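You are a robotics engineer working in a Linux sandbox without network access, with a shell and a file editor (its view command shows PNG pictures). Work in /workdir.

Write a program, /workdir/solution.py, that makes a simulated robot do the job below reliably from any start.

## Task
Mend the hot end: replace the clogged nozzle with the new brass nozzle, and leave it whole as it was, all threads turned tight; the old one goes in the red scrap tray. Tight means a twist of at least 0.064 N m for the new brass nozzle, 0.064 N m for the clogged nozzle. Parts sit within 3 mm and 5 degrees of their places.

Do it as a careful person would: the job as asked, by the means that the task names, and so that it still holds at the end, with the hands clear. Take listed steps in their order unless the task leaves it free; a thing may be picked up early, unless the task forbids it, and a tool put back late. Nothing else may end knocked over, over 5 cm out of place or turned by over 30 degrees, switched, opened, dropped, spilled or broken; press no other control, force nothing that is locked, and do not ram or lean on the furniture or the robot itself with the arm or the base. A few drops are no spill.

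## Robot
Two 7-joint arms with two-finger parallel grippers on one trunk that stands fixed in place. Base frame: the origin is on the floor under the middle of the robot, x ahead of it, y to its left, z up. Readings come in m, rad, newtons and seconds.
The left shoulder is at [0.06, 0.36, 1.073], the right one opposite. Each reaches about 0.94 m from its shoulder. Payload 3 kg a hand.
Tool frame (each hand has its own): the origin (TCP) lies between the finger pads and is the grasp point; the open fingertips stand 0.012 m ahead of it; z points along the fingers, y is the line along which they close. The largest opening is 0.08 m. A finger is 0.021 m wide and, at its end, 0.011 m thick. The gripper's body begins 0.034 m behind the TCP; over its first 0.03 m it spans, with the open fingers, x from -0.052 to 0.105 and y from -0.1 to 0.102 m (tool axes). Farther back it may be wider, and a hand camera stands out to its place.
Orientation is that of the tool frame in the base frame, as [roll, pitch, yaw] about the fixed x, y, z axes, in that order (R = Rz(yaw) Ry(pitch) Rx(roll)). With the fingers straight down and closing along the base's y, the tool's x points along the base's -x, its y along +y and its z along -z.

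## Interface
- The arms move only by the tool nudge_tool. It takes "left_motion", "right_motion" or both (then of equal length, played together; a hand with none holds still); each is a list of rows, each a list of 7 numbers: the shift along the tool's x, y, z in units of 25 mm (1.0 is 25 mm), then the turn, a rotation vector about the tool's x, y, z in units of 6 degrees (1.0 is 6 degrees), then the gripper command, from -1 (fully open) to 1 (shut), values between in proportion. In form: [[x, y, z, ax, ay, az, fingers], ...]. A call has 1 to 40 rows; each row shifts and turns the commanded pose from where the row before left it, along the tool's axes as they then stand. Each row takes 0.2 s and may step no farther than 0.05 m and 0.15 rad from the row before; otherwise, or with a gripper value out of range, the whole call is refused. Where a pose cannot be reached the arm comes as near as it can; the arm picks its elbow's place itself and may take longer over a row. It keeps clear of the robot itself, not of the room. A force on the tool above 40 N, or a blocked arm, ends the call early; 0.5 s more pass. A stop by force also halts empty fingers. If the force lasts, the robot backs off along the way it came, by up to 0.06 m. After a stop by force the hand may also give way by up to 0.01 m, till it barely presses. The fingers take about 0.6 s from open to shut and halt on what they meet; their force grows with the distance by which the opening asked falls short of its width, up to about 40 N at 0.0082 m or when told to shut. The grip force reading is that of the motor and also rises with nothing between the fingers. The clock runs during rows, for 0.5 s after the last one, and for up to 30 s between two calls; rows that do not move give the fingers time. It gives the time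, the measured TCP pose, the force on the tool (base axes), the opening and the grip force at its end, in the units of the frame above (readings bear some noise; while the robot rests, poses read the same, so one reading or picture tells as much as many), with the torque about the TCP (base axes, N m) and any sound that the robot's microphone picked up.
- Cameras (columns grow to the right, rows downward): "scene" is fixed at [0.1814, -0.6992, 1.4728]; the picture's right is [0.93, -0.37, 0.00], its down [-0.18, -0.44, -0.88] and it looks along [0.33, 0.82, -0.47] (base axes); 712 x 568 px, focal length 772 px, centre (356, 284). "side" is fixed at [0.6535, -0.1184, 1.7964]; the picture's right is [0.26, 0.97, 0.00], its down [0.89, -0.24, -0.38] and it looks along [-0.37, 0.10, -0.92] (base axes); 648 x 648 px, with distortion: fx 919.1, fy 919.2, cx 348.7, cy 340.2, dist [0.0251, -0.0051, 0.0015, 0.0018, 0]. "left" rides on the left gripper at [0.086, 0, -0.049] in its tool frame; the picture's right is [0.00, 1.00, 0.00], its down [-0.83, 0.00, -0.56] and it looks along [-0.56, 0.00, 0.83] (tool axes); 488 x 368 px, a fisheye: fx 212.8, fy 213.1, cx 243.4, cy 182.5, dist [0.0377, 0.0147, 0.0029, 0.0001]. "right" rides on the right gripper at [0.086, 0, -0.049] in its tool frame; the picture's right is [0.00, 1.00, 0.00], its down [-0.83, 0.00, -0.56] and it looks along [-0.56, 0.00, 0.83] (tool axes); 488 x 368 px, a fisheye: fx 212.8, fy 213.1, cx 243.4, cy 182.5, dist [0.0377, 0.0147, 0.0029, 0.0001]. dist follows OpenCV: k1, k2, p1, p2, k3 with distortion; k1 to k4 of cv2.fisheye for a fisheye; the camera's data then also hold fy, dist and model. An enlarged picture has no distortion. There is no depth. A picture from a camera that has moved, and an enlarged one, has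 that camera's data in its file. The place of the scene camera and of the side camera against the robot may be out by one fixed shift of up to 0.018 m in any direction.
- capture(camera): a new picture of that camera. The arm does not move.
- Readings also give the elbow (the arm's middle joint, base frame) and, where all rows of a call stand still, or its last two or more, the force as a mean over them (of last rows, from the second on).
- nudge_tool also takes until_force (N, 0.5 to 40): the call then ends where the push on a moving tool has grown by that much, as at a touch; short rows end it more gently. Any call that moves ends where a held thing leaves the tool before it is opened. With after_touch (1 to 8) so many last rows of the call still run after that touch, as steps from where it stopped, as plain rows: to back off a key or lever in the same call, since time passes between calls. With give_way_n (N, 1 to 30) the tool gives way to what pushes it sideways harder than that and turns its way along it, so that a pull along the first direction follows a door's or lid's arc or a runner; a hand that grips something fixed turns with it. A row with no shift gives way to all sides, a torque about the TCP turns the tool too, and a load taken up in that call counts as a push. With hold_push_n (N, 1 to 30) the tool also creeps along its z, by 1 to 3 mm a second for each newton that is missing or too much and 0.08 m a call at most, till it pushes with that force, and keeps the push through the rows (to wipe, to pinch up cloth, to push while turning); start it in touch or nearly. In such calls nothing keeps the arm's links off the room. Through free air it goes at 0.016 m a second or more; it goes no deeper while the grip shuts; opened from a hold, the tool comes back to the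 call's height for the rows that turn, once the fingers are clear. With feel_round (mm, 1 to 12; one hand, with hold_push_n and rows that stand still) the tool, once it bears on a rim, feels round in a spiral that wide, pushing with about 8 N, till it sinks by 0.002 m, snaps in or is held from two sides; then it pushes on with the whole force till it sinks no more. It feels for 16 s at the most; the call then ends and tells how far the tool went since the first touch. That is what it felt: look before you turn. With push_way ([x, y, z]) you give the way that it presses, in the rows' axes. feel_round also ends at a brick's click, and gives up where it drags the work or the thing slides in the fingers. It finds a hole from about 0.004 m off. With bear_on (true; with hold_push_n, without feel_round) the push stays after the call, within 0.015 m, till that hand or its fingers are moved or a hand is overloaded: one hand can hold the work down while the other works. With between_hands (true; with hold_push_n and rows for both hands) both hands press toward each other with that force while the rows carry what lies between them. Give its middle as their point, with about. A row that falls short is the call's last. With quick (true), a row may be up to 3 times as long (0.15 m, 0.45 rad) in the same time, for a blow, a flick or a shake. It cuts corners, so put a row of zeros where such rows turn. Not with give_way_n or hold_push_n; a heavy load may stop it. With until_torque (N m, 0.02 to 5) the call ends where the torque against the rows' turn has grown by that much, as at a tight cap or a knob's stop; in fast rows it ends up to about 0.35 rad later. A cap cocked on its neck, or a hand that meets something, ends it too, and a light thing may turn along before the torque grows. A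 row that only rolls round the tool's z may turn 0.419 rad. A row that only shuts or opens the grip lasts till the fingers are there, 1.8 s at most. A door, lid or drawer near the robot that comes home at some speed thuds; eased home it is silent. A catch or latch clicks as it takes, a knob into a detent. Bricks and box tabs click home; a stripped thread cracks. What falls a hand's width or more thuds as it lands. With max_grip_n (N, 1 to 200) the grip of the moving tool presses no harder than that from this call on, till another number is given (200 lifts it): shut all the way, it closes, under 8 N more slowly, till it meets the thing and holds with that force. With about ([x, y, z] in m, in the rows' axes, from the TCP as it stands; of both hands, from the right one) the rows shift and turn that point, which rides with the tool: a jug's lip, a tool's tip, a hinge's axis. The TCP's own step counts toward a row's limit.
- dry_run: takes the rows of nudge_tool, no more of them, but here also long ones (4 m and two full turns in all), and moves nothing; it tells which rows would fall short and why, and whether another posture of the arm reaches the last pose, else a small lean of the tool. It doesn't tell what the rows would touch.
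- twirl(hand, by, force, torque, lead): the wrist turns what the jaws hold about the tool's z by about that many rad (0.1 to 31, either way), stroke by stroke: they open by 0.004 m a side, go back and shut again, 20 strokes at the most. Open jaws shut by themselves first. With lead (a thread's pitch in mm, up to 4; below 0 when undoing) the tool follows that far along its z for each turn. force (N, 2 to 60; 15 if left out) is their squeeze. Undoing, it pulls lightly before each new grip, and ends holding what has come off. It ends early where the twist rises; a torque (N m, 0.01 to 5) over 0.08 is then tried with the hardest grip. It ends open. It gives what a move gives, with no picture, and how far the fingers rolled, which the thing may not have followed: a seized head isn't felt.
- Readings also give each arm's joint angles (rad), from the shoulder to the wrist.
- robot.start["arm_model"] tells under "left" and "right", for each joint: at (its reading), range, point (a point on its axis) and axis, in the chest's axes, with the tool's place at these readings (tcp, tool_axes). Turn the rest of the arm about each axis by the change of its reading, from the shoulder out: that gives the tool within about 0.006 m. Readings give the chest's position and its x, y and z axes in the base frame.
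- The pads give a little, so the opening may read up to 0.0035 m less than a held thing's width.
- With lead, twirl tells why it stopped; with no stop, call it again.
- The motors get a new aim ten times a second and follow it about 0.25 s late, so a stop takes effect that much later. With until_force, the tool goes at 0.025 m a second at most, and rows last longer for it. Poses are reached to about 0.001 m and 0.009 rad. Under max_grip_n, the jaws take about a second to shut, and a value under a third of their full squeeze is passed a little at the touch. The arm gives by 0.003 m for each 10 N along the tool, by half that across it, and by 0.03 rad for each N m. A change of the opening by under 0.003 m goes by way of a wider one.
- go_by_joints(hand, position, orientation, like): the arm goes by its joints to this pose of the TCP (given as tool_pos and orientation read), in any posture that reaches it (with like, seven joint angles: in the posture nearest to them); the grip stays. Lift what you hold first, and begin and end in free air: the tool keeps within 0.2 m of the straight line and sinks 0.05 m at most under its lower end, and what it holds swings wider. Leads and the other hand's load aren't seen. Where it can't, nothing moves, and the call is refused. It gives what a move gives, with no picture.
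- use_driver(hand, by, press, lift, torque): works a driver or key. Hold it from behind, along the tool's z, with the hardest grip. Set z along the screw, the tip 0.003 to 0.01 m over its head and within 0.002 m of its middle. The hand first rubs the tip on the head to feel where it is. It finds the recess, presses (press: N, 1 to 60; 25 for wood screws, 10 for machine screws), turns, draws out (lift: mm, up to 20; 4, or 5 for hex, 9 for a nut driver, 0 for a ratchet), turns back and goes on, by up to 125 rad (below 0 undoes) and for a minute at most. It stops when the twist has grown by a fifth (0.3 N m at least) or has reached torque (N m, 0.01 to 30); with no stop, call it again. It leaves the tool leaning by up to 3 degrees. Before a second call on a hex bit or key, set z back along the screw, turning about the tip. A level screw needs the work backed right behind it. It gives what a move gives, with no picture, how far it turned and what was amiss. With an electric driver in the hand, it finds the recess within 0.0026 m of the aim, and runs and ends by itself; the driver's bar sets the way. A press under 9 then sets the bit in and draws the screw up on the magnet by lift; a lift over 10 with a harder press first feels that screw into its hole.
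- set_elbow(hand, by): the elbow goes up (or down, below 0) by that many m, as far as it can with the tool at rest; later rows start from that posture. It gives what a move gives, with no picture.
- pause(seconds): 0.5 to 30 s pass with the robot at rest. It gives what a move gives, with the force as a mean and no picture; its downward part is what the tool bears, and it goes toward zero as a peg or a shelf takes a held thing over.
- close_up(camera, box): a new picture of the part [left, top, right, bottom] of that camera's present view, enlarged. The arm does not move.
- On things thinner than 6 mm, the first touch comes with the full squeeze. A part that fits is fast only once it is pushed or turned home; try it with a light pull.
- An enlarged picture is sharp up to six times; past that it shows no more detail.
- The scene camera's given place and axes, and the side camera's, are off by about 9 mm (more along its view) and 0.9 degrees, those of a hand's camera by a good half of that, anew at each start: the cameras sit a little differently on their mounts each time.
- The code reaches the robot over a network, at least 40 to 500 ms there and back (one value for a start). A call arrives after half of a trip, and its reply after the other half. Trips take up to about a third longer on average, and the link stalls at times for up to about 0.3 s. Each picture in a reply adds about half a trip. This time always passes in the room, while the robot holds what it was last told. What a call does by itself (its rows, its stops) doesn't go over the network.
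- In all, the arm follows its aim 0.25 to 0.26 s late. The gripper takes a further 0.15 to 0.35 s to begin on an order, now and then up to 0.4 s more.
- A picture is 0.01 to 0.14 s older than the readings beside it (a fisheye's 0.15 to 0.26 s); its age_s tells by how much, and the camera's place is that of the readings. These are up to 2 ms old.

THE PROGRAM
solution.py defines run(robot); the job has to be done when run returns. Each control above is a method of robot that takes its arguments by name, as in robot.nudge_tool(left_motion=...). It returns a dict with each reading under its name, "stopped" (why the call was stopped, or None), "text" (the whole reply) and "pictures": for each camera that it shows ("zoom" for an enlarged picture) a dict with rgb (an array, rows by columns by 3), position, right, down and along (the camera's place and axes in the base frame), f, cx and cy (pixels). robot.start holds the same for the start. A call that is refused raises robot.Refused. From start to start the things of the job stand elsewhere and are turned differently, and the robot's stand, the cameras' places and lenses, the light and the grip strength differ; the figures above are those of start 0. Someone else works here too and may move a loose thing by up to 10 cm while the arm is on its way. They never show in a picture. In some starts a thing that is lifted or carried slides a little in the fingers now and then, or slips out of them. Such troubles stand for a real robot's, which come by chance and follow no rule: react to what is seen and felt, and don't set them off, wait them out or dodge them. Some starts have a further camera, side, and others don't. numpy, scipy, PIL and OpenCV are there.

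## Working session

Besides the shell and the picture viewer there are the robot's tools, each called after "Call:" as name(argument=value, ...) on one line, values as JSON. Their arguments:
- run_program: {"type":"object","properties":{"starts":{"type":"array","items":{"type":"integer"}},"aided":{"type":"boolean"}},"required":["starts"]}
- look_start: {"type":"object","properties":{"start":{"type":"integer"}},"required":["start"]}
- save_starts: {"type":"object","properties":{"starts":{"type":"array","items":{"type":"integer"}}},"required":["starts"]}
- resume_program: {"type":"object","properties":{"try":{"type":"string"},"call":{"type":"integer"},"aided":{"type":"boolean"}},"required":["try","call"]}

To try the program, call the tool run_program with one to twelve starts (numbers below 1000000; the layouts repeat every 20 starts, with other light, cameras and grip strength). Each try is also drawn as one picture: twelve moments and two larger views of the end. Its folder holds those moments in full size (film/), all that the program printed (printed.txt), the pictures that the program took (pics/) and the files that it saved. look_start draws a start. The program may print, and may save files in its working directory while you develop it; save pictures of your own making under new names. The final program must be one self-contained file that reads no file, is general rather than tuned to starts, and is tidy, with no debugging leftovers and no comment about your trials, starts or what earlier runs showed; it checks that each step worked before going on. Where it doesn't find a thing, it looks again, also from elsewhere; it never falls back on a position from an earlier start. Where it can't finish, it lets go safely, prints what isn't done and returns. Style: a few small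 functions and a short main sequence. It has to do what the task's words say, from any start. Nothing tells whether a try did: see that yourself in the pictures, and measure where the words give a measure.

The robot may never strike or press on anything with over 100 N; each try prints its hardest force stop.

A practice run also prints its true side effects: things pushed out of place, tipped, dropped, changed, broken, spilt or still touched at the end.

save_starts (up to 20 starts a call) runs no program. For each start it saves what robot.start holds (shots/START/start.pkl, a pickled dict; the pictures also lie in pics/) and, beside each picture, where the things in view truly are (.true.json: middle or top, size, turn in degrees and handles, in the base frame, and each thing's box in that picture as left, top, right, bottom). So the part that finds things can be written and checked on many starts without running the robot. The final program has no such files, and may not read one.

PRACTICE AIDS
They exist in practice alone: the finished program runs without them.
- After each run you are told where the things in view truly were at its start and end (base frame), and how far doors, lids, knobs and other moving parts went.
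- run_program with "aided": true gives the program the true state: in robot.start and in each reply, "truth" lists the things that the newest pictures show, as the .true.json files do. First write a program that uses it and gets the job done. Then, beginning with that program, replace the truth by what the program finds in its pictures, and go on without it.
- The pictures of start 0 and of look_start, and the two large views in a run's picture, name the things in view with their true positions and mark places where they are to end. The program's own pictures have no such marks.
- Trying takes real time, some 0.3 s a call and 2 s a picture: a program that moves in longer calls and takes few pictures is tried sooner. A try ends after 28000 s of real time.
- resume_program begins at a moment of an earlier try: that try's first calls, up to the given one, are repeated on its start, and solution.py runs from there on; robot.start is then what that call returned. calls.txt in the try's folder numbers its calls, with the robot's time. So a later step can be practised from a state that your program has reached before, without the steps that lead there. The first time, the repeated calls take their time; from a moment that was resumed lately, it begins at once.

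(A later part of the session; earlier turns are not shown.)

```bash
cd /workdir && ls && wc -l src/*.py && cat dev/build.sh && cat src/10_geometry.py src/20_vision.py
```

```text
__pycache__
cand_043.py
dev
good_028.py
good_029.py
good_030.py
good_033.py
m.png
m_scene0.png
m_scene1.png
pics
runs
shots
solution.py
src
src_bak_1505
start0
  140 src/10_geometry.py
  208 src/20_vision.py
  168 src/30_arm.py
  507 src/40_job.py
 1023 total
#!/bin/sh
cd /workdir; cat src/*.py > solution.py
for f in "$@"; do cat dev/$f.py >> solution.py; done
python3 -m py_compile solution.py && wc -l solution.py
"""Replace the hot end's clogged nozzle with the new brass one.

One arm does the work, guided by its hand camera. Parts are found by colour and placed by
fitting their shapes to the outlines seen; the camera's mount is calibrated on the sock first.
"""
import contextlib
import functools
import itertools
from collections import namedtuple

import cv2
import numpy as np
from scipy.optimize import least_squares
from scipy.spatial.transform import Rotation

UP = np.array([0.0, 0.0, 1.0])


class Setback(Exception):
    """A step went wrong in a way that another attempt may put right."""


# ---------------------------------------------------------------- geometry

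class Pose:
    """A position p and axes R; `pose @ x` carries points or another pose out of its frame."""

    def __init__(self, p, R=np.eye(3)):
        self.p, self.R = np.array(p, float), R

    def __matmul__(self, other):
        if isinstance(other, Pose):
            return Pose(self @ other.p, self.R @ other.R)
        return np.asarray(other) @ self.R.T + self.p

    def inverse(self):
        return Pose(-self.p @ self.R, self.R.T)

    def raised(self, height):
        return Pose(self.p + height * UP, self.R)


def turn(axis, angle):
    return Rotation.from_euler(axis, angle).as_matrix()


def rotation(vector):
    return Rotation.from_rotvec(vector).as_matrix()


def fingers_down(yaw, lean=0.0, roll=0.0):
    """Tool axes pointing down; a positive lean raises the camera's side."""
    return turn("z", yaw) @ np.diag([-1.0, 1.0, -1.0]) @ turn("y", lean) @ turn("x", roll)


def yaw_of(R):
    return np.arctan2(-R[0, 1], R[1, 1])


def bearing(vector):
    return np.arctan2(vector[1], vector[0])


def wrap(angle, middle=0.0):
    return (angle - middle + np.pi) % (2 * np.pi) - np.pi + middle


def at_height(p, z):
    return np.array([p[0], p[1], z])


def apart(p, q):
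    """Horizontal distance."""
    return np.linalg.norm((p - q)[..., :2], axis=-1)


def box(size):
    return np.array(list(itertools.product((-0.5, 0.5), repeat=3))) * size


def grid(low, high, step):
    """Points that fill a box, about step apart."""
    ticks = [np.linspace(a, b, int(np.ceil((b - a) / step)) + 1) for a, b in zip(low, high)]
    return np.array(list(itertools.product(*ticks)))


def rings(*profile, n=20):
    """Points on circles about z, each circle given as (radius, height)."""
    angles = np.linspace(0, 2 * np.pi, n, endpoint=False)
    return np.array([[r * np.cos(a), r * np.sin(a), z] for r, z in profile for a in angles])


# ---------------------------------------------------------------- the parts

# pieces: convex pieces about the part's middle, z up as it is mounted; spins: how many like
# positions it has about z; width: between the fingers; leeway: by how much a grasp may lack depth;
# sure: the least match that counts as seen
Part = namedtuple("Part", "name colour pieces spins width leeway sure")

NOZZLE_SHAPE = [rings((0.002, -0.0135), (0.0028, -0.0123), (0.0028, -0.0049)),
                rings((0.0069, -0.0049), (0.0069, 0.0061)),
                rings((0.0036, 0.0061), (0.0036, 0.0094), (0.0005, 0.0137))]
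NEW = Part("new brass nozzle", "brass", NOZZLE_SHAPE, 24, 0.014, 0.003, 0.45)
OLD = Part("clogged nozzle", "soot", NOZZLE_SHAPE, 24, 0.014, 0.003, 0.3)
SOCK = Part("silicone sock", "blue", [box([0.0256, 0.0256, 0.0236])], 4, 0.026, 0.013, 0.45)
TRAY = Part("scrap tray", "red", [box([0.098, 0.078, 0.022])], 2, 0.08, 0, 0.35)

# the hot end, in heights above the middle of its seated sock
BENCH_TOP, BLOCK_TOP, CLEAR = -0.072, -0.001, 0.028
NOZZLE_TIGHT, NOZZLE_LOOSE = 0.0035, 0.0075
HOME_WITHIN = 0.0022  # a part seen no higher than this above its place is home
BLOCK_AND_SINK = grid([-0.0105, -0.0105, BENCH_TOP], [0.0105, 0.0105, BLOCK_TOP], 0.006)
PITCH_MM = 1.0
# the twist asked for, call by call: weak fingers slip before the first; all are well over the 0.064 N m needed
TIGHTENING_NM = (0.13, 0.13, 0.13, 0.11, 0.1, 0.09, 0.09)


def points_of(part, pose):
    return pose @ np.vstack(part.pieces)


def spun(part, pose):
    """The poses, this one first, in which the part looks just the same."""
    return [Pose(pose.p, pose.R @ turn("z", k * 2 * np.pi / part.spins)) for k in range(part.spins)]


def spun_like(part, pose, R):
    return max(spun(part, pose), key=lambda like: np.sum(like.R * R))


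def tumbled(pose):
    """The poses of a box in this place with each of its six faces at z; the first three faces are neighbours."""
    quarters = [("x", 0), ("x", 1), ("y", 1), ("x", 2), ("x", 3), ("y", 3)]
    return [Pose(pose.p, pose.R @ turn(axis, k * np.pi / 2)) for axis, k in quarters]


def radius_of(part):
    return np.linalg.norm(np.vstack(part.pieces), axis=1).max()


# ---------------------------------------------------------------- seeing

class View:
    """A picture with its camera, whose mount is off by a shift and a turn in its own axes."""

    def __init__(self, picture, mount):
        self.picture = picture
        axes = np.array([picture["right"], picture["down"], picture["along"]]).T
        self.pose = Pose(picture["position"], axes) @ Pose(mount[:3], rotation(mount[3:]))
        self.f = np.array([picture["f"], picture.get("fy", picture["f"])])
        self.centre = np.array([picture["cx"], picture["cy"]])
        self.size = np.array(picture["rgb"].shape[1::-1])
        self.fisheye = [*picture["dist"][::-1], 1] if picture.get("model") == "fisheye" else None

    def project(self, points):
        d = self.pose.inverse() @ points
        if not self.fisheye:
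            return self.centre + self.f * d[..., :2] / d[..., 2:]
        r = np.linalg.norm(d[..., :2], axis=-1, keepdims=True) + 1e-12
        angle = np.arctan2(r, d[..., 2:])
        return self.centre + self.f * d[..., :2] / r * angle * np.polyval(self.fisheye, angle ** 2)

    def point(self, pixel, height):
        """Where the line of sight through a fisheye pixel comes down to a height."""
        q = (pixel - self.centre) / self.f
        angle = r = np.linalg.norm(q) + 1e-12
        for _ in range(6):
            angle = r / np.polyval(self.fisheye, angle ** 2)
        ray = self.pose.R @ [*(q / r * np.sin(angle)), np.cos(angle)]
        return self.pose.p + ray * (height - self.pose.p[2]) / min(ray[2], -1e-3)

    def pixel_size(self, point):
        return np.linalg.norm(point - self.pose.p) / self.f[0]

    def sample(self, image, points):
        """The image's values at these points; zero outside the picture."""
        u, v = self.project(np.reshape(points, (1, -1, 3))).astype(np.float32).transpose(2, 0, 1)
        return cv2.remap(image.astype(np.float32), u, v, cv2.INTER_LINEAR)[0]


def tints(picture):
    """Per pixel, in logarithms: brightness, red over green, green over blue."""
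    smooth = cv2.GaussianBlur(picture["rgb"].astype(np.float32), (0, 0), 0.8)
    red, green, blue = np.log(smooth + 6).transpose(2, 0, 1)
    return red, red - green, green - blue


def wood_tint(picture):
    """The bench top's two tints, from a picture that shows much of it."""
    _, warm, yellow = tints(picture)
    wood = (yellow > 0.5) & (warm > 0.05) & (warm < 0.5)
    return np.median(warm[wood]), np.median(yellow[wood])


def colour_mask(picture, colour, wood):
    light, warm, yellow = tints(picture)
    redder, yellower = warm - wood[0], yellow - wood[1]
    return {"blue": warm + yellow < -0.4,
            "red": (warm > 0.75) & (yellow < 0.45),
            "brass": (yellower > 0.24) & (np.abs(redder) < 0.6),
            "wood": (np.abs(yellower) < 0.3) & (np.abs(redder) < 0.18),
            "soot": (light < np.percentile(light, 90) - 1.1) & (warm + yellow > 0.25) & (warm < 0.85),
            }[colour].astype(np.uint8)


def patches(picture, colour, wood, gap, thread):
    """The outlines of a colour's patches, less gaps and threads finer than so many pixels."""
    mask = colour_mask(picture, colour, wood)
    for operation, size in ((cv2.MORPH_CLOSE, gap), (cv2.MORPH_OPEN, thread)):
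        kernel = cv2.getStructuringElement(cv2.MORPH_ELLIPSE, (int(size) // 2 * 2 + 1,) * 2)
        mask = cv2.morphologyEx(mask, operation, kernel)
    return [c[:, 0] for c in cv2.findContours(mask, cv2.RETR_EXTERNAL, cv2.CHAIN_APPROX_NONE)[0]]


def hull_of(pixels):
    return pixels[cv2.convexHull(pixels.astype(np.float32), returnPoints=False)[:, 0]]


def outside(pixels, corners):
    """How far pixels lie outside the convex hull of corners (negative: inside)."""
    hull = hull_of(corners)
    edges = np.roll(hull, -1, axis=0) - hull
    normals = edges[:, ::-1] * [1, -1] / np.linalg.norm(edges, axis=1, keepdims=True)
    return (pixels @ normals.T - (hull * normals).sum(axis=1)).max(axis=1)


class Sighting:
    """The outline of a part's colour that a view shows around a point."""

    def __init__(self, view, part, point, wood):
        self.view, self.part, self.scale = view, part, view.pixel_size(point)
        radius, grain = radius_of(part) / self.scale, 0.0015 / self.scale
        thread = 3 * grain if part is OLD else grain  # dark edges and shadows hang on to soot
        near = [c for c in patches(view.picture, part.colour, wood, grain, thread)
                if np.linalg.norm(c.mean(axis=0) - view.project(point)) < 1.5 * radius
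                and cv2.contourArea(c) > 0.08 * radius ** 2]
        if not near:
            raise Setback(f"the {part.name} is not where it was")
        middle = max(near, key=cv2.contourArea).mean(axis=0)
        edge = np.vstack([c for c in near if np.linalg.norm(c.mean(axis=0) - middle) < 0.7 * radius])
        self.hull = hull_of(edge).astype(np.float32)
        edge = edge[outside(edge, self.hull) * self.scale > -0.0012]  # highlights cut notches
        self.outline = edge[np.linspace(0, len(edge) - 1, 100).astype(int)]

    def misfit(self, pose, view=None):
        """The outline's distances from the part's silhouette, in units of 0.6 mm."""
        corners = [(view or self.view).project(pose @ piece) for piece in self.part.pieces]
        return np.min([outside(self.outline, c) for c in corners], axis=0) * self.scale / 0.0006

    def match(self, pose, view=None):
        """From 0 to 1: how well the part in this pose covers the patch and follows its outline."""
        drawn = hull_of((view or self.view).project(points_of(self.part, pose))).astype(np.float32)
        shared = cv2.intersectConvexConvex(drawn, self.hull)[0]
        cover = shared / (cv2.contourArea(drawn) + cv2.contourArea(self.hull) - shared)
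        tolerance = max(1, 2 * self.scale / 0.0006)
        return cover * np.mean(1 / (1 + (self.misfit(pose, view) / tolerance) ** 2))


def robust_fit(misfits, slack):
    """The changes that make the misfits least; slack tells how large each may well be."""
    spread = np.diag(slack)[:, np.array(slack) > 0]

    def residuals(x, bound):
        r = np.concatenate(misfits(spread @ x))
        return np.concatenate([r / np.sqrt(1 + np.abs(r) / bound + (r / bound / 3) ** 2), x])

    x = np.zeros(spread.shape[1])
    for bound in (5, 0.5):
        x = least_squares(residuals, x, args=(bound,), ftol=1e-3, max_nfev=20).x
    return spread @ x


def fit_pose(sightings, guess, slack, axes=np.eye(3)):
    """The pose that fits the sightings, and its mean match with them.

    slack holds three shifts along the axes and three turns about them.
    """
    def pose(d):
        return Pose(guess.p + axes @ d[:3], rotation(axes @ d[3:]) @ guess.R)

    found = pose(robust_fit(lambda d: [s.misfit(pose(d)) for s in sightings], slack))
    return found, np.mean([s.match(found) for s in sightings])


def best(fits):
    return max(fits, key=lambda fit: fit[-1])


def fit_box(sightings, point, shift):
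    """The sock or the tray, with z out of its upper face: level, unless the sock plainly lies otherwise."""
    part = sightings[0].part
    level, match = best(fit_pose(sightings, Pose(point, turn("z", a)), shift + [0.01, 0.01, 1])
                        for a in np.arange(0, 2 * np.pi / part.spins, np.pi / 4))
    if part is SOCK and match < 0.8:
        fallen, better = best(fit_pose(sightings, Pose(point, turn(axis, tilt) @ attitude.R), shift + [0.3] * 3)
                              for attitude in tumbled(level)[:3] for axis in "xy" for tilt in (-0.3, 0.3))
        if better > max(0.7, match + 0.15):
            return max(tumbled(fallen), key=lambda pose: pose.R[2, 2]), better
    return level, match


def fit_nozzle(sightings, point, shift):
    standing = fit_pose(sightings, Pose(point), shift + [0, 0, 0])
    if standing[1] > 0.85:
        return standing
    lying = best(fit_pose(sightings, Pose(point, turn("z", a) @ turn("y", tilt)), shift + [0.3] * 3)
                 for a in np.arange(6) * np.pi / 3 for tilt in (1.2, 1.9))
    return lying if lying[1] > standing[1] + 0.08 else standing


def fit_resting(sightings, point, rise):
    """The best fit of a part that rests near point, in any attitude; rise is the height's slack."""
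    fit = fit_nozzle if sightings[0].part.pieces is NOZZLE_SHAPE else fit_box
    return fit(sightings, point, [0.02, 0.02, rise])


def orient_sock(pose, view):
    """Turn a fitted box so that z points out of the sock's top, by what its upper face shows:
    the top's small hole, the wide opening, or a side with the dark seam next to the top."""
    across = np.linspace(-0.0122, 0.0122, 123)
    x, y = np.meshgrid(across, across)
    face = pose @ np.stack([x, y, np.full_like(x, 0.0122)], axis=-1)
    shade = np.log(view.sample(view.picture["rgb"][..., 2], face) + 6).reshape(x.shape)
    border = np.maximum(np.abs(x), np.abs(y))
    hole, inner = np.median(shade[np.hypot(x, y) < 0.003]), shade[(border > 0.006) & (border < 0.0085)]
    if inner.std() > 0.12:
        return Pose(pose.p, pose.R @ turn("x", np.pi))
    if inner.mean() - hole > 0.3:
        return pose
    profiles = [np.rot90(shade, k)[20:-20].mean(axis=0)[-22:] for k in range(4)]
    seams = [(np.minimum(p[:-6], p[6:]) - p[3:-3]).max() for p in profiles]
    return Pose(pose.p, pose.R @ turn("z", np.argmax(seams) * np.pi / 2) @ turn("y", np.pi / 2))


def fit_mount(sightings, guess, mount, tilt):
    """The sock's pose and the camera mount's error, near those given, that together fit all the sightings,
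    and their median match. tilt is the slack of the sock's turns off the upright."""
    def pose(d):
        return Pose(guess.p + d[:3], rotation(d[3:6]) @ guess.R)

    def views(d):
        return [(s, View(s.view.picture, mount + d[6:])) for s in sightings]

    d = robust_fit(lambda d: [s.misfit(pose(d), view) for s, view in views(d)],
                   [0.02] * 3 + [tilt, tilt, 0.3] + [0.004] * 3 + [0.007] * 3)
    return pose(d), mount + d[6:], np.median([s.match(pose(d), view) for s, view in views(d)])
```

```bash
cd /workdir && cat src/30_arm.py
```

```text
# ---------------------------------------------------------------- the arm

CAMERA = Pose([0.086, 0, -0.049], np.array([[0, 1, 0], [-0.8266, 0, -0.5628], [-0.5628, 0, 0.8266]]).T)
# the right wrist's housing, as two balls in the tool frame with the last joint at zero; the left one mirrors it
WRIST, WRIST_RADIUS = np.array([[0.088, 0, -0.207], [0.088, 0.08, -0.207]]), 0.055
MIDDLE_OF_REACH = 0.53
EMPTY = 0.003  # shut fingers that read less than this hold nothing


@functools.lru_cache
def hand_boxes(opening):
    """The hand as (low corner, high corner) boxes in the tool frame: fingers, body, wrist."""
    boxes = [([-0.052, -0.1, -0.075], [0.105, 0.102, -0.034]), ([-0.06, -0.06, -0.25], [0.06, 0.06, -0.075])]
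    for thick, back, front in ((0.012, 0.002, 0.012), (0.018, -0.012, 0.002), (0.03, -0.034, -0.012)):
        boxes += [([-0.0105, opening / 2, back], [0.0105, opening / 2 + thick, front]),
                  ([-0.0105, -opening / 2 - thick, back], [0.0105, -opening / 2, front])]
    return np.array(boxes)


@functools.lru_cache
def hand_points(opening):
    return np.vstack([grid(low, high, max(0.006, min(high - low) / 2)) for low, high in hand_boxes(opening)])


def hand_gap(tool, opening, points):
    """The least distance between the hand at this tool pose and the points."""
    local, boxes = (tool.inverse() @ points)[:, None], hand_boxes(opening)
    return np.linalg.norm(local - np.clip(local, boxes[:, 0], boxes[:, 1]), axis=-1).min()


class Arm:
    """One arm with its fingers and camera. held is the part in the fingers and hold its pose there."""

    def __init__(self, robot, hand, last_seen):
        self.robot, self.hand, self.reading, self.last_seen = robot, hand, robot.start, last_seen
        self.side = 1 if hand == "left" else -1
        self.shoulder = np.array(robot.start["chest position"]) + [0.06, 0.36 * self.side, 0]
        self.grip, self.held, self.hold = -1.0, None, None
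        self.mount, self.calibrated = np.zeros(6), False
        self.lens = robot.start["pictures"][hand]

    @property
    def pose(self):
        angles = self.reading[self.hand + "_orientation"]
        return Pose(self.reading[self.hand + "_tool_pos"], turn("xyz", angles))

    @property
    def width(self):
        return self.reading[self.hand + "_gripper_width"]

    @property
    def last_joint(self):
        return self.reading[self.hand + "_joint angles"][6]

    def wrist_height(self, goal):
        """How low the wrist's housing would come with the tool at goal, in the present posture."""
        balls = WRIST @ turn("z", self.last_joint) * [1, -self.side, 1]
        return (goal @ balls)[:, 2].min() - WRIST_RADIUS

    def easy_yaw(self, p):
        """The yaw at p that has the wrist in the middle of its range."""
        return bearing(p - self.shoulder) - 0.65 * self.side

    def strain(self, places):
        """How far the worst of these places is from the middle of the arm's reach."""
        return np.abs(apart(places, self.shoulder) - MIDDLE_OF_REACH).max()

    def within_reach(self, p):
        distance = apart(p, self.shoulder)
        return self.shoulder + (p - self.shoulder) * np.clip(distance, 0.33, 0.68) / distance

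    def yaw(self):
        """The present yaw, counted on past half a turn where the wrist has gone that far."""
        pose, wrist = self.pose, self.side * (self.last_joint + np.pi / 4)
        return wrap(yaw_of(pose.R), self.easy_yaw(pose.p) + (wrist if pose.R[2, 2] < -0.95 else 0))

    def rows(self, goal, stride=1.0):
        """Rows along the straight line to goal, turning the way that the wrist allows."""
        start, first = self.pose, self.yaw()
        slight = abs(wrap(yaw_of(goal.R) - first)) < 0.1
        last = wrap(yaw_of(goal.R), first if slight else self.easy_yaw(goal.p))
        tilt = turn("z", -first) @ start.R
        bend = Rotation.from_matrix(tilt.T @ turn("z", -last) @ goal.R).as_rotvec()
        shift, angle = goal.p - start.p, abs(last - first) + np.linalg.norm(bend)
        n = int(max(np.linalg.norm(shift) / 0.035, angle / 0.13) / stride) + 1
        axes = [turn("z", first + (last - first) * t) @ tilt @ rotation(bend * t) for t in np.linspace(0, 1, n + 1)]
        return [[*(shift @ a / n / 0.025).tolist(),
                 *(Rotation.from_matrix(a.T @ b).as_rotvec() / np.radians(6)).tolist(), self.grip]
                for a, b in zip(axes, axes[1:])]

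    def rest(self, n):
        return [[0, 0, 0, 0, 0, 0, self.grip]] * n

    def reaches(self, goal):
        return "fall short" not in self.robot.dry_run(**{self.hand + "_motion": self.rows(goal, 2)})["text"]

    def play(self, rows, **options):
        """Play rows and return why they stopped, if they did."""
        for i in range(0, len(rows), 40):
            self.reading = self.robot.nudge_tool(**{self.hand + "_motion": rows[i:i + 40]}, **options)
            stopped = self.reading["stopped"] or ""
            if "left the tool" in stopped:
                self.reading = self.robot.pause(seconds=1)  # empty fingers shut meanwhile
            if self.held and self.width < EMPTY:
                raise Setback(f"the {self.release().name} slipped out of the fingers")
            if stopped and not options:
                raise Setback(stopped)
        return stopped

    def move(self, goal, stride=1.0):
        self.play(self.rows(goal, stride) + self.rest(2))

    def near(self, goal):
        return np.linalg.norm(self.pose.p - goal.p) < 0.01 and np.abs(self.pose.R - goal.R).max() < 0.1

    def change_posture(self, goal):
        """Go to goal, high in free air, by the joints."""
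        self.move(Pose(at_height(self.pose.p, goal.p[2]), self.pose.R))
        self.reading = self.robot.go_by_joints(
            hand=self.hand, position=goal.p.tolist(), orientation=Rotation.from_matrix(goal.R).as_euler("xyz").tolist(),
            like=list(self.robot.start[self.hand + "_joint angles"]))

    def touch(self, goal):
        """Go gently toward goal and tell whether something was touched on the way."""
        return bool(self.play(self.rows(goal, 0.3), until_force=3))

    def settle(self, goal):
        """Correct the small error that the joints' friction leaves."""
        for _ in range(4):
            if apart(self.pose.p, goal.p) < 0.0006 and abs(self.pose.p[2] - goal.p[2]) < 0.001:
                return
            self.move(goal)

    def release(self):
        """Note where, and which way round, the held part leaves the fingers; return the part."""
        part, self.held = self.held, None
        if part:
            self.last_seen[part.name] = self.pose @ self.hold
        return part

    def fingers(self, opening, force=200):
        self.release()
        self.grip = float(1 - opening / 0.04)
        self.play(self.rest(3), max_grip_n=force)

    def twirl(self, by, **options):
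        """Turn the nozzle between the fingers along its thread; return why that stopped, if it did."""
        self.reading = self.robot.twirl(hand=self.hand, by=by, force=25, lead=float(np.sign(by) * PITCH_MM), **options)
        self.grip = 1.0 if self.width < 0.016 else float(1 - self.width / 0.04)
        return self.reading["stopped"] or ""

    def look(self):
        return View(self.robot.capture(camera=self.hand)["pictures"][self.hand], self.mount)

    def look_at(self, point, radius):
        """An enlarged view of the ball with this radius around point."""
        camera = self.pose @ CAMERA
        aim = View(dict(self.lens, position=camera.p, **dict(zip(("right", "down", "along"), camera.R.T))), self.mount)
        half = int(np.clip(radius / aim.pixel_size(point), 30, 150))
        u, v = np.clip(aim.project(point), half, aim.size - half).astype(int).tolist()
        reply = self.robot.close_up(camera=self.hand, box=[u - half, v - half, u + half, v + half])
        return View(reply["pictures"]["zoom"], self.mount)

    def park(self):
        self.move(Pose(at_height(self.pose.p, self.shoulder[2] + 0.23), self.pose.R))
        self.move(Pose(self.shoulder + [0.38, 0.2 * self.side, 0.23], fingers_down(0)))
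```

```bash
cd /workdir && cat src/40_job.py
```

```text
# ---------------------------------------------------------------- finding and handling parts

# where to look from in a search: shifts along x and y, and the tool's yaw
STATIONS = [(0, 0, 0), (-0.06, 0.14, 0.6), (-0.06, -0.14, -0.6), (0.12, -0.12, 0.6), (0.12, 0.12, -0.6)]
# views that calibrate the camera: yaw from the easy one, lean, roll, the sock's place in the tool frame
CALIBRATION_VIEWS = [(0, 0, 0, (0, 0, 0.1)), (-1.1, 0, 0, (0.05, 0.06, 0.06)), (-2.2, 0, 0.3, (0, 0, 0.055)),
                     (-1.1, 0, 0, (0.05, -0.06, 0.06)), (0, 0.4, 0, (0, 0, 0.06)), (1.1, 0, -0.3, (0, 0, 0.055)),
                     (2.2, 0, 0, (0.04, 0, 0.055)), (1.1, 0, 0, (-0.03, 0.05, 0.08)), (0, 0, 0, (0, 0, 0.05))]
YAWS, LEANS = np.radians(np.arange(0, 360, 15)), np.radians(np.arange(-30, 51, 10))
MARGIN = 0.012  # by which open fingers stand wider than a part
APPROACH = 0.036  # the hand travels to at most this far above where it is to work, and feels its way from there

Option = namedtuple("Option", "tool opening dislike")


def lean_to_mount(R):
    """The hand's lean at which a part with the axes R in the tool frame stands upright."""
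    return np.arctan2(R[0, 2], -R[2, 2])


def square(part, R):
    """Whether a part with the axes R in the tool frame has its sides flat against the pads."""
    return abs(R[1, 2]) < 0.15 and abs(wrap(part.spins * np.arctan2(R[1, 0], R[1, 1]))) < 0.15 * part.spins


def mountable(part, R):
    return square(part, R) and np.radians(-42) < lean_to_mount(R) < np.radians(94)


def laying(R):
    """For a part with the axes R in the tool frame: the least angle that the hand can leave it
    off standing or lying on its side, and the lean that does so."""
    tilts = {lean: np.arccos(np.clip(fingers_down(0, lean)[2] @ R[:, 2], -1, 1)) for lean in LEANS[1:]}
    return min((min(tilt, abs(tilt - np.pi / 2)) + 0.05 * abs(lean), lean) for lean, tilt in tilts.items())


def tip_reach(lean):
    """How far the fingertips reach below the TCP."""
    return 0.012 * abs(np.cos(lean)) + 0.0105 * abs(np.sin(lean))


def grasps(part, pose):
    """Ways to pinch a resting part; those are liked best that let it be mounted as it is held."""
    axis, points = pose.R[:, 2], points_of(part, pose)
    first = yaw_of(pose.R) if abs(axis[2]) > 0.9 else bearing(axis)
    for yaw, lean in itertools.product(first + YAWS, LEANS[:-1]):
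        R = fingers_down(yaw, lean)
        held, width = R.T @ pose.R, np.ptp(points @ R[:, 1])
        if part is not OLD and mountable(part, held):
            needed = lean_to_mount(held)
            p, dislike = pose.p + axis * (tip_reach(needed) - 0.0055), 1.5 * abs(needed)
        else:
            p = pose.p + UP * (tip_reach(lean) - 0.0055)
            dislike = 10 * laying(held)[0] + (10 if square(part, held) else 14)
        p[2] = max(p[2], points[:, 2].min() + tip_reach(lean) + 0.002)
        yield Option(Pose(p, R), round(width + MARGIN, 3), dislike + 4 * lean ** 2 + 200 * width)


class Bench:
    """What is known of the work place, and the ways of finding and moving things in it."""

    def __init__(self, robot):
        self.last_seen = {}  # the poses of the parts, by name
        self.arm, self.idle_arm = Arm(robot, "left", self.last_seen), Arm(robot, "right", self.last_seen)
        self.attempt, self.tries = 0, 0  # at the present step, and at mounting the part as it is held
        self.seat = Pose(self.arm.shoulder * [0, 0, 1] + [0.42, 0, -0.1])  # the seated sock, once it is found
        self.last_seen[SOCK.name] = self.seat
        self.wood, self.wides = None, []  # the bench's tint and the latest wide views of it
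        self.blocked = []  # tool poses at which an approach, a grasp or a set-down failed

    @property
    def table(self):
        return self.seat.p[2] + BENCH_TOP

    def change_arms(self):
        self.arm.park()
        self.arm, self.idle_arm, self.wood = self.idle_arm, self.arm, None

    def can_descend(self, above, goal):
        """Whether the arm is at above, in a posture that lets it work at goal with its wrist off the bench."""
        arm, lowest = self.arm, goal.raised(-APPROACH)
        if not arm.near(above):
            return False
        return goal.R[2, 2] < -0.95 or arm.wrist_height(lowest) > self.table + 0.025 and arm.reaches(lowest)

    def travel(self, goal):
        """Go to goal by way of a height at which hand and load clear the hot end, and the wrist the bench."""
        arm, start = self.arm, self.arm.pose
        load = [points_of(arm.held, arm.hold)] if arm.held else []
        points = np.vstack([hand_points(0.04), rings((0.11, WRIST[0, 2])), *load])
        height = self.seat.p[2] + CLEAR - min((points @ R[2]).min() for R in (start.R, goal.R))
        if start.p[2] < height - 0.003:
            arm.move(Pose(at_height(start.p, height), start.R), 0.5)
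        above = Pose(at_height(goal.p, max(height, goal.p[2])), goal.R)
        arm.move(above)
        if not self.can_descend(above, goal):
            with self.trying(goal):
                arm.change_posture(above.raised(0.1))
                arm.move(above)
                if not self.can_descend(above, goal):
                    raise Setback("the arm finds no posture in which to come down there")
        if goal.p[2] < height:
            arm.move(goal)

    def overlook(self, point, yaw=0.0):
        height = self.table + (0.13 if self.arm.held else 0.25)
        self.travel(Pose(at_height(self.arm.within_reach(point), height), fingers_down(yaw)))
        self.wides = [self.arm.look()]
        self.wood = self.wood or wood_tint(self.wides[0].picture)
        return self.wides[0]

    def zoom(self, part, point):
        return self.arm.look_at(point, 1.3 * radius_of(part) + 0.008)

    def sight(self, part, point):
        return Sighting(self.zoom(part, point), part, point, self.wood)

    def share(self, view, points, colour):
        """The share of these points at which the view shows the colour."""
        return view.sample(colour_mask(view.picture, colour, self.wood), points).mean()

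    def candidates(self, part, view):
        """Places near the hot end where a wide view shows a patch of the part's colour and size."""
        gap, thread, least = (9, 1, 0.01) if part is NEW else (3, 3, 0.15)  # highlights break up brass
        for patch in patches(view.picture, part.colour, self.wood, gap, thread):
            point = view.point(patch.mean(axis=0), self.seat.p[2] + 0.005)
            if part is TRAY or apart(point, self.seat.p) > 0.02:
                point = view.point(patch.mean(axis=0), self.table + 0.012)
            size = cv2.contourArea(patch) * (view.pixel_size(point) / radius_of(part)) ** 2
            if least < size < 4.5 and apart(point, self.seat.p) < 0.4:
                yield point

    def note(self, part, pose):
        """Remember the pose; of its like ones, that which is nearest to how the part last stood."""
        self.last_seen[part.name] = spun_like(part, pose, self.last_seen.get(part.name, pose).R)
        return self.last_seen[part.name]

    def spot(self, part, rise=0.004):
        """Search for the part, beginning where it last was, and return its rough pose."""
        near = self.last_seen.get(part.name, self.arm.pose).p
        for i, (dx, dy, yaw) in enumerate(STATIONS):
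            view = self.overlook((self.seat.p if i else near) + [dx, dy, 0], yaw)
            for point in sorted(self.candidates(part, view), key=lambda p: apart(p, near))[:5]:
                with contextlib.suppress(Setback):
                    pose, match = fit_resting([self.sight(part, point)], point, rise)
                    if match > part.sure:
                        return self.note(part, pose)
        raise Setback(f"the {part.name} is nowhere to be seen")

    def calibrate(self, seated):
        """Find out how the working arm's camera is mounted by looking at the sock; return the sock's pose."""
        arm, sightings, tilt = self.arm, [], 0 if seated else 0.2
        arm.mount = np.zeros(6)
        pose = self.spot(SOCK, rise=0.02)
        middle = at_height(pose.p, max(pose.p[2], self.seat.p[2]))
        if seated:
            pose = Pose(pose.p, turn("z", yaw_of(pose.R)))
        for yaw, lean, roll, place in CALIBRATION_VIEWS:
            R = fingers_down(arm.easy_yaw(middle) + yaw, lean, roll)
            arm.move(Pose(middle - R @ place, R))
            sightings.append(self.sight(SOCK, pose.p))
            pose, arm.mount, match = fit_mount(sightings, pose, arm.mount, tilt)
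        if not seated:  # it may lie on a side
            pose, arm.mount, match = best(fit_mount(sightings, guess, arm.mount, tilt) for guess in tumbled(pose)[:3])
        if match < 0.6:
            raise Setback("the views of the sock disagree")
        arm.calibrated = True
        return self.note(SOCK, pose)

    def locate(self, part):
        """The part's pose, from two close views on the side away from the hot end."""
        if not self.arm.calibrated:
            self.calibrate(seated=False)
        point, sightings = self.spot(part).p, []
        if self.arm.strain(point) > max(0.21, self.idle_arm.strain(point)):
            self.change_arms()
            raise Setback(f"the {part.name} is for the other arm to reach")
        easy = self.arm.easy_yaw(point)
        yaw = easy + np.clip(wrap(bearing(self.seat.p - point) - easy + np.sin(2 * self.attempt)), -1.9, 1.9)
        for view_yaw in sorted((yaw - 0.7, yaw + 0.7), key=lambda y: abs(y - self.arm.yaw())):
            self.travel(Pose(at_height(point, self.seat.p[2] + CLEAR + 0.013), fingers_down(view_yaw)))
            sightings.append(self.sight(part, point))
            self.wides.append(self.arm.look())
        pose, match = fit_resting(sightings, point, 0.01)
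        if part is SOCK:
            pose, match = fit_pose(sightings, orient_sock(pose, sightings[0].view), [0.003] * 3 + [0.01, 0.01, 0.1])
        if match < 0.6 * part.sure:
            raise Setback(f"two views of the {part.name} disagree")
        return self.note(part, pose)

    def free_spot(self, distance=0.115):
        """A bare place on the bench, about so far from the hot end and well in from the edge."""
        view, step = self.wides[0], 0.005
        points = self.seat.p + grid([-0.3, -0.3, BENCH_TOP], [0.3, 0.3, BENCH_TOP], step)
        bare = view.sample(colour_mask(view.picture, "wood", self.wood), points) > 0.5
        chart = bare.astype(np.uint8).reshape(int(np.sqrt(len(points))), -1)
        room = step * cv2.distanceTransform(chart, cv2.DIST_L2, 5).ravel()
        inward = -outside(points[:, :2], points[room > 0.01, :2])
        merit = (np.minimum(room, 0.05) + 0.2 * np.minimum(inward, 0.16)
                 - 0.3 * np.abs(apart(points, self.seat.p) - distance)
                 - np.maximum(np.abs(apart(points, self.arm.shoulder) - MIDDLE_OF_REACH) - 0.14, 0))
        return points[merit.argmax()]

    def choose(self, part, options):
        """Of these options, the one in reach that is liked best and leaves the hand the most room."""
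        arm, yaw = self.arm, self.arm.yaw()
        free = [(v, colour_mask(v.picture, "wood", self.wood) | colour_mask(v.picture, part.colour, self.wood))
                for v in self.wides]

        def cost(tool, opening, dislike):
            post = BLOCK_AND_SINK
            if apart(tool.p, self.seat.p) > 0.025:
                post = np.vstack([post, points_of(NEW, Pose(NOZZLE_LOOSE * UP))])
            gap, points = hand_gap(tool, opening, self.seat @ post), tool @ hand_points(opening + 0.004)
            if gap < 0.001 or points[:, 2].min() < self.table:
                return np.inf
            low = np.vstack([points[points[:, 2] < self.table + 0.033], tool.p])
            doubtful = np.sum(1 - np.max([view.sample(mask, low) for view, mask in free], axis=0))
            easy = arm.easy_yaw(tool.p)
            swing = wrap(yaw_of(tool.R), easy)
            failed = sum(8 * (abs(tool.R[:, 1] @ b.R[:, 1]) > 0.85) + 4 * (np.abs(tool.R - b.R).max() < 0.3)
                         for b in self.blocked if apart(tool.p, b.p) < 0.02)
            return (dislike + 0.2 * np.sqrt(doubtful) + 0.01 / gap + failed
                    + 0.1 * abs(swing - yaw) + 0.05 * (swing - easy) ** 2)

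        for value, option in sorted(((cost(*o), o) for o in options), key=lambda pair: pair[0])[:40]:
            if value < np.inf and arm.reaches(option.tool):
                return option
        raise Setback(f"the hand finds no room around the {part.name}")

    @contextlib.contextmanager
    def trying(self, tool):
        """Unless what follows goes well, shun this tool pose from now on."""
        self.blocked.append(tool)
        yield
        self.blocked.pop()

    def confirm(self, part, pose):
        """Make sure, as far as can be seen from here, that nobody has moved the part."""
        view = self.zoom(part, pose.p)
        core = pose @ (0.6 * np.vstack(part.pieces))
        moved = self.share(view, core, part.colour) + self.share(view, core, TRAY.colour) < 0.25
        with contextlib.suppress(Setback):
            sighting = Sighting(view, part, pose.p, self.wood)
            seen, match = fit_pose([sighting], pose, [0.003, 0.003, 0, 0, 0, 0], view.pose.R)
            moved |= match > part.sure and np.linalg.norm(seen.p - pose.p) > 0.003
        if moved:
            raise Setback(f"the {part.name} has moved")

    def descend(self, part, tool, opening):
        """Bring the fingers down round the part, narrower if they meet something; return where they can stay."""
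        arm = self.arm
        for leeway in (0.002, part.leeway):
            if not arm.touch(tool):
                return tool
            short = arm.pose.p[2] - tool.p[2]
            if short < leeway:
                return tool.raised(short + 0.0015)
            arm.settle(tool.raised(short + 0.006))
            arm.fingers(opening - 0.6 * MARGIN)
        raise Setback(f"something is in the way of the {part.name}")

    def grab(self, part, pose):
        arm = self.arm
        tool, opening, _ = self.choose(part, grasps(part, pose))
        with self.trying(tool):
            arm.fingers(opening)
            self.travel(tool.raised(0.03))
            self.confirm(part, pose)
            arm.settle(self.descend(part, tool, opening))
            self.confirm(part, pose)
            arm.fingers(0, force=30)
            if not part.width - 0.004 < arm.width < opening - MARGIN + 0.002:
                arm.fingers(opening)
                raise Setback(f"the fingers missed the {part.name}")
        self.take(part, pose)

    def take(self, part, pose):
        """Note how the part sits in the shut fingers, which centre it and square it to their pads."""
        seen = self.arm.pose.inverse() @ pose
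        R = fingers_down(0, lean_to_mount(seen.R)).T if square(part, seen.R) else seen.R
        self.arm.held, self.arm.hold = part, spun_like(part, Pose(seen.p * [1, 0, 1], R), seen.R)
        self.tries = 0

    def measure_hold(self):
        """See how far the held part has slid: downward, or sideways if the camera is above it."""
        arm, tool = self.arm, self.arm.pose
        pose, slack = tool @ arm.hold, [0.003, 0, 0] if tool.R[2, 0] > 0.5 else [0, 0, 0.003]
        pose = fit_pose([self.sight(arm.held, pose.p)], pose, slack + [0, 0, 0], turn("z", yaw_of(tool.R)))[0]
        arm.hold = tool.inverse() @ pose

    def lower(self, place, lean=0.0, sideways=False):
        """Lower the held part onto place till it is felt to rest there.

        With sideways, the hand's side faces the hot end, so that it has room turned round, too.
        """
        arm, part = self.arm, self.arm.held

        def over_place(R):
            load = points_of(part, Pose(np.zeros(3), R) @ arm.hold)
            lowest = min(load[:, 2].min(), (hand_points(0.04) @ R[2]).min() - 0.001)
            dislike = 5 * sideways * abs(np.cos(yaw_of(R) - bearing(place - self.seat.p)))
            return Option(Pose(place - at_height(R @ arm.hold.p, lowest), R), round(arm.width + MARGIN, 3), dislike)

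        tool = self.choose(part, [over_place(fingers_down(yaw, lean)) for yaw in YAWS]).tool
        with self.trying(tool):
            self.travel(tool.raised(0.026))
            if not arm.touch(tool.raised(-0.008)) or arm.pose.p[2] > tool.p[2] + 0.01:
                raise Setback(f"the {part.name} finds no rest there")

    def let_go(self):
        self.arm.fingers(self.arm.width + MARGIN)

    def mount(self, height, push):
        """Feel the held part onto the hot end till its middle is at this height, and let go.

        One that is held badly, or has twice failed to go on, is laid down to be taken anew.
        """
        arm, part = self.arm, self.arm.held
        self.tries += 1
        if self.tries > 2 or not mountable(part, arm.hold.R):
            self.lower(self.free_spot(0.145), laying(arm.hold.R)[1], sideways=True)
            self.let_go()
            raise Setback(f"the {part.name} has to be taken anew")
        options = [Option(home @ arm.hold.inverse(), part.width + MARGIN, 3 if k and part is SOCK else 0)
                   for k, home in enumerate(spun(part, self.seat.raised(height)))]
        home = self.choose(part, options).tool @ arm.hold
        start = self.seat.p[2] + BLOCK_TOP + 0.003 - points_of(part, home)[:, 2].min()
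        self.travel((home @ arm.hold.inverse()).raised(APPROACH))
        self.measure_hold()
        tool = (home @ Pose([0.001 * np.sin(2 * self.attempt), 0, 0]) @ arm.hold.inverse()).raised(start)
        if not arm.touch(tool):
            arm.settle(tool)
        felt = arm.play(arm.rest(5), hold_push_n=push, feel_round=2 + self.attempt % 3,
                        push_way=(-arm.pose.R[2]).tolist())
        if (arm.pose @ arm.hold.p)[2] > home.p[2] + (0.007 if "sank" in felt else 0.002):
            raise Setback(f"the {part.name} does not go into its place")
        self.let_go()

    def on_hot_end(self, pose):
        return apart(pose.p, self.seat.p) < 0.003 and pose.R[2, 2] > 0.98 and pose.p[2] > self.seat.p[2] - 0.005


# ---------------------------------------------------------------- the steps

def find_hot_end(bench):
    """Find the sock and the new nozzle, and take the arm that has both in easier reach."""
    bench.idle_arm.park()
    bench.seat = bench.spot(SOCK, rise=0.05)
    places = np.array([bench.seat.p, bench.spot(NEW).p, bench.spot(TRAY).p])
    if bench.idle_arm.strain(places) < bench.arm.strain(places):
        bench.change_arms()


def measure_hot_end(bench):
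    bench.seat = bench.calibrate(seated=True)


def take_sock_off(bench):
    bench.overlook(bench.seat.p)
    if not bench.arm.held:
        pose = bench.locate(SOCK) if bench.attempt else bench.seat
        if apart(pose.p, bench.seat.p) > 0.025:
            return
        bench.grab(SOCK, pose)
    bench.lower(bench.free_spot())
    bench.let_go()


def hover(bench):
    """Open the fingers above the hot end; return the pose in which they would turn a tight nozzle."""
    tool = Pose(bench.seat.p + (NOZZLE_TIGHT + 0.0105) * UP, fingers_down(bench.arm.easy_yaw(bench.seat.p)))
    bench.arm.fingers(0.03)
    bench.travel(tool.raised(0.028))
    return tool


def unscrew(bench, part):
    """Turn a nozzle out of the block and keep it in the fingers, unless it drops."""
    arm, tool = bench.arm, hover(bench)
    if arm.touch(tool):
        raise Setback(f"something is in the way of the {part.name}")
    for _ in range(6):
        arm.settle(Pose(at_height(tool.p, max(arm.pose.p[2], tool.p[2])), arm.pose.R))
        stopped = arm.twirl(-31)
        if arm.width < EMPTY:
            return
        if "come off" in stopped:
            bench.take(part, Pose(at_height(tool.p, arm.pose.p[2] - 0.01)))
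            return
    raise Setback(f"the {part.name} does not come off its thread")


def unscrew_old_nozzle(bench):
    bench.spot(TRAY)  # it is seen best while the fingers are empty
    unscrew(bench, OLD)


def in_tray(point, tray):
    return bool(np.all(np.abs(tray.inverse() @ point)[:2] < [0.043, 0.033]))


def scrap_old_nozzle(bench):
    tray = bench.spot(TRAY) if bench.attempt else bench.last_seen[TRAY.name]
    if not bench.arm.held:
        if in_tray(bench.spot(OLD).p, tray):
            return
        pose = bench.locate(OLD)
        if bench.on_hot_end(pose):
            unscrew(bench, OLD)
            raise Setback("the clogged nozzle was still in the block")
        bench.grab(OLD, pose)
    floor = at_height(tray.p, bench.table + 0.004)
    bench.lower(floor)
    if bench.share(bench.arm.look(), floor + rings((0.02, 0)), "wood") > 0.3:
        raise Setback("the tray is not under the clogged nozzle")
    bench.let_go()
    if not in_tray(bench.last_seen[OLD.name].p, bench.spot(TRAY)):
        raise Setback("the tray has moved")


def nozzle_height(bench):
    """How far the new nozzle stands above the height at which it is tight."""
    tight = bench.seat.raised(NOZZLE_TIGHT)
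    seen, match = fit_pose([bench.sight(NEW, tight.p)], tight.raised(0.002), [0.0003, 0.0003, 0.004, 0, 0, 0])
    if match < 0.2:
        raise Setback("the new nozzle is not in the block")
    return seen.p[2] - tight.p[2]


def tighten(bench):
    """Turn the new nozzle in till the twist rises, and see that it is home by then."""
    tool = hover(bench)
    height = nozzle_height(bench)
    for torque in TIGHTENING_NM:
        bench.arm.settle(tool.raised(max(height, 0)))
        tight = "torque asked for" in bench.arm.twirl(31, torque=torque)
        hover(bench)
        height = nozzle_height(bench)
        if tight and height < HOME_WITHIN:
            return
        if tight:
            unscrew(bench, NEW)
            raise Setback("the new nozzle jammed before it was home")
    raise Setback("the new nozzle does not come tight")


def screw_in_new_nozzle(bench):
    arm = bench.arm
    if not arm.held:
        pose = bench.locate(NEW)
        if not bench.on_hot_end(pose):
            bench.grab(NEW, pose)
    if arm.held:
        bench.mount(NOZZLE_LOOSE, push=5)
    tighten(bench)


def put_sock_back(bench):
    arm = bench.arm
    if not arm.held:
        pose = bench.locate(SOCK)
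        if bench.on_hot_end(pose) and pose.p[2] < bench.seat.p[2] + HOME_WITHIN:
            return
        bench.grab(SOCK, pose)
    bench.mount(0.0, push=8)
    bench.travel(Pose(bench.seat.p + 0.045 * UP, fingers_down(arm.easy_yaw(bench.seat.p))))
    pose, match = fit_pose([bench.sight(SOCK, bench.seat.p)], bench.seat, [0.0003, 0.0003, 0.003, 0, 0, 0.05])
    if match < SOCK.sure or pose.p[2] > bench.seat.p[2] + HOME_WITHIN:
        raise Setback("the sock is not home")


def put_down(bench):
    if bench.arm.held:
        bench.overlook(bench.seat.p)
        bench.lower(bench.free_spot())
        bench.let_go()


def withdraw(bench):
    bench.arm.park()


def persist(bench, step):
    """Try a step again after each setback, within reason; tell whether it was done."""
    for attempt in range(15):
        bench.attempt = attempt
        try:
            step(bench)
            return True
        except (Setback, bench.arm.robot.Refused, ValueError, cv2.error) as setback:
            print(f"Setback: {setback}")
    return False


def run(robot):
    bench = Bench(robot)
    undone = [find_hot_end, measure_hot_end, take_sock_off, unscrew_old_nozzle, scrap_old_nozzle,
              screw_in_new_nozzle, put_sock_back]
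    for step in list(undone):
        if persist(bench, step):
            undone.remove(step)
        elif not persist(bench, put_down) or step is not scrap_old_nozzle:
            break
    persist(bench, withdraw)
    print("Not done: " + ", ".join(step.__name__.replace("_", " ") for step in undone) if undone
          else "The hot end is mended.")
```

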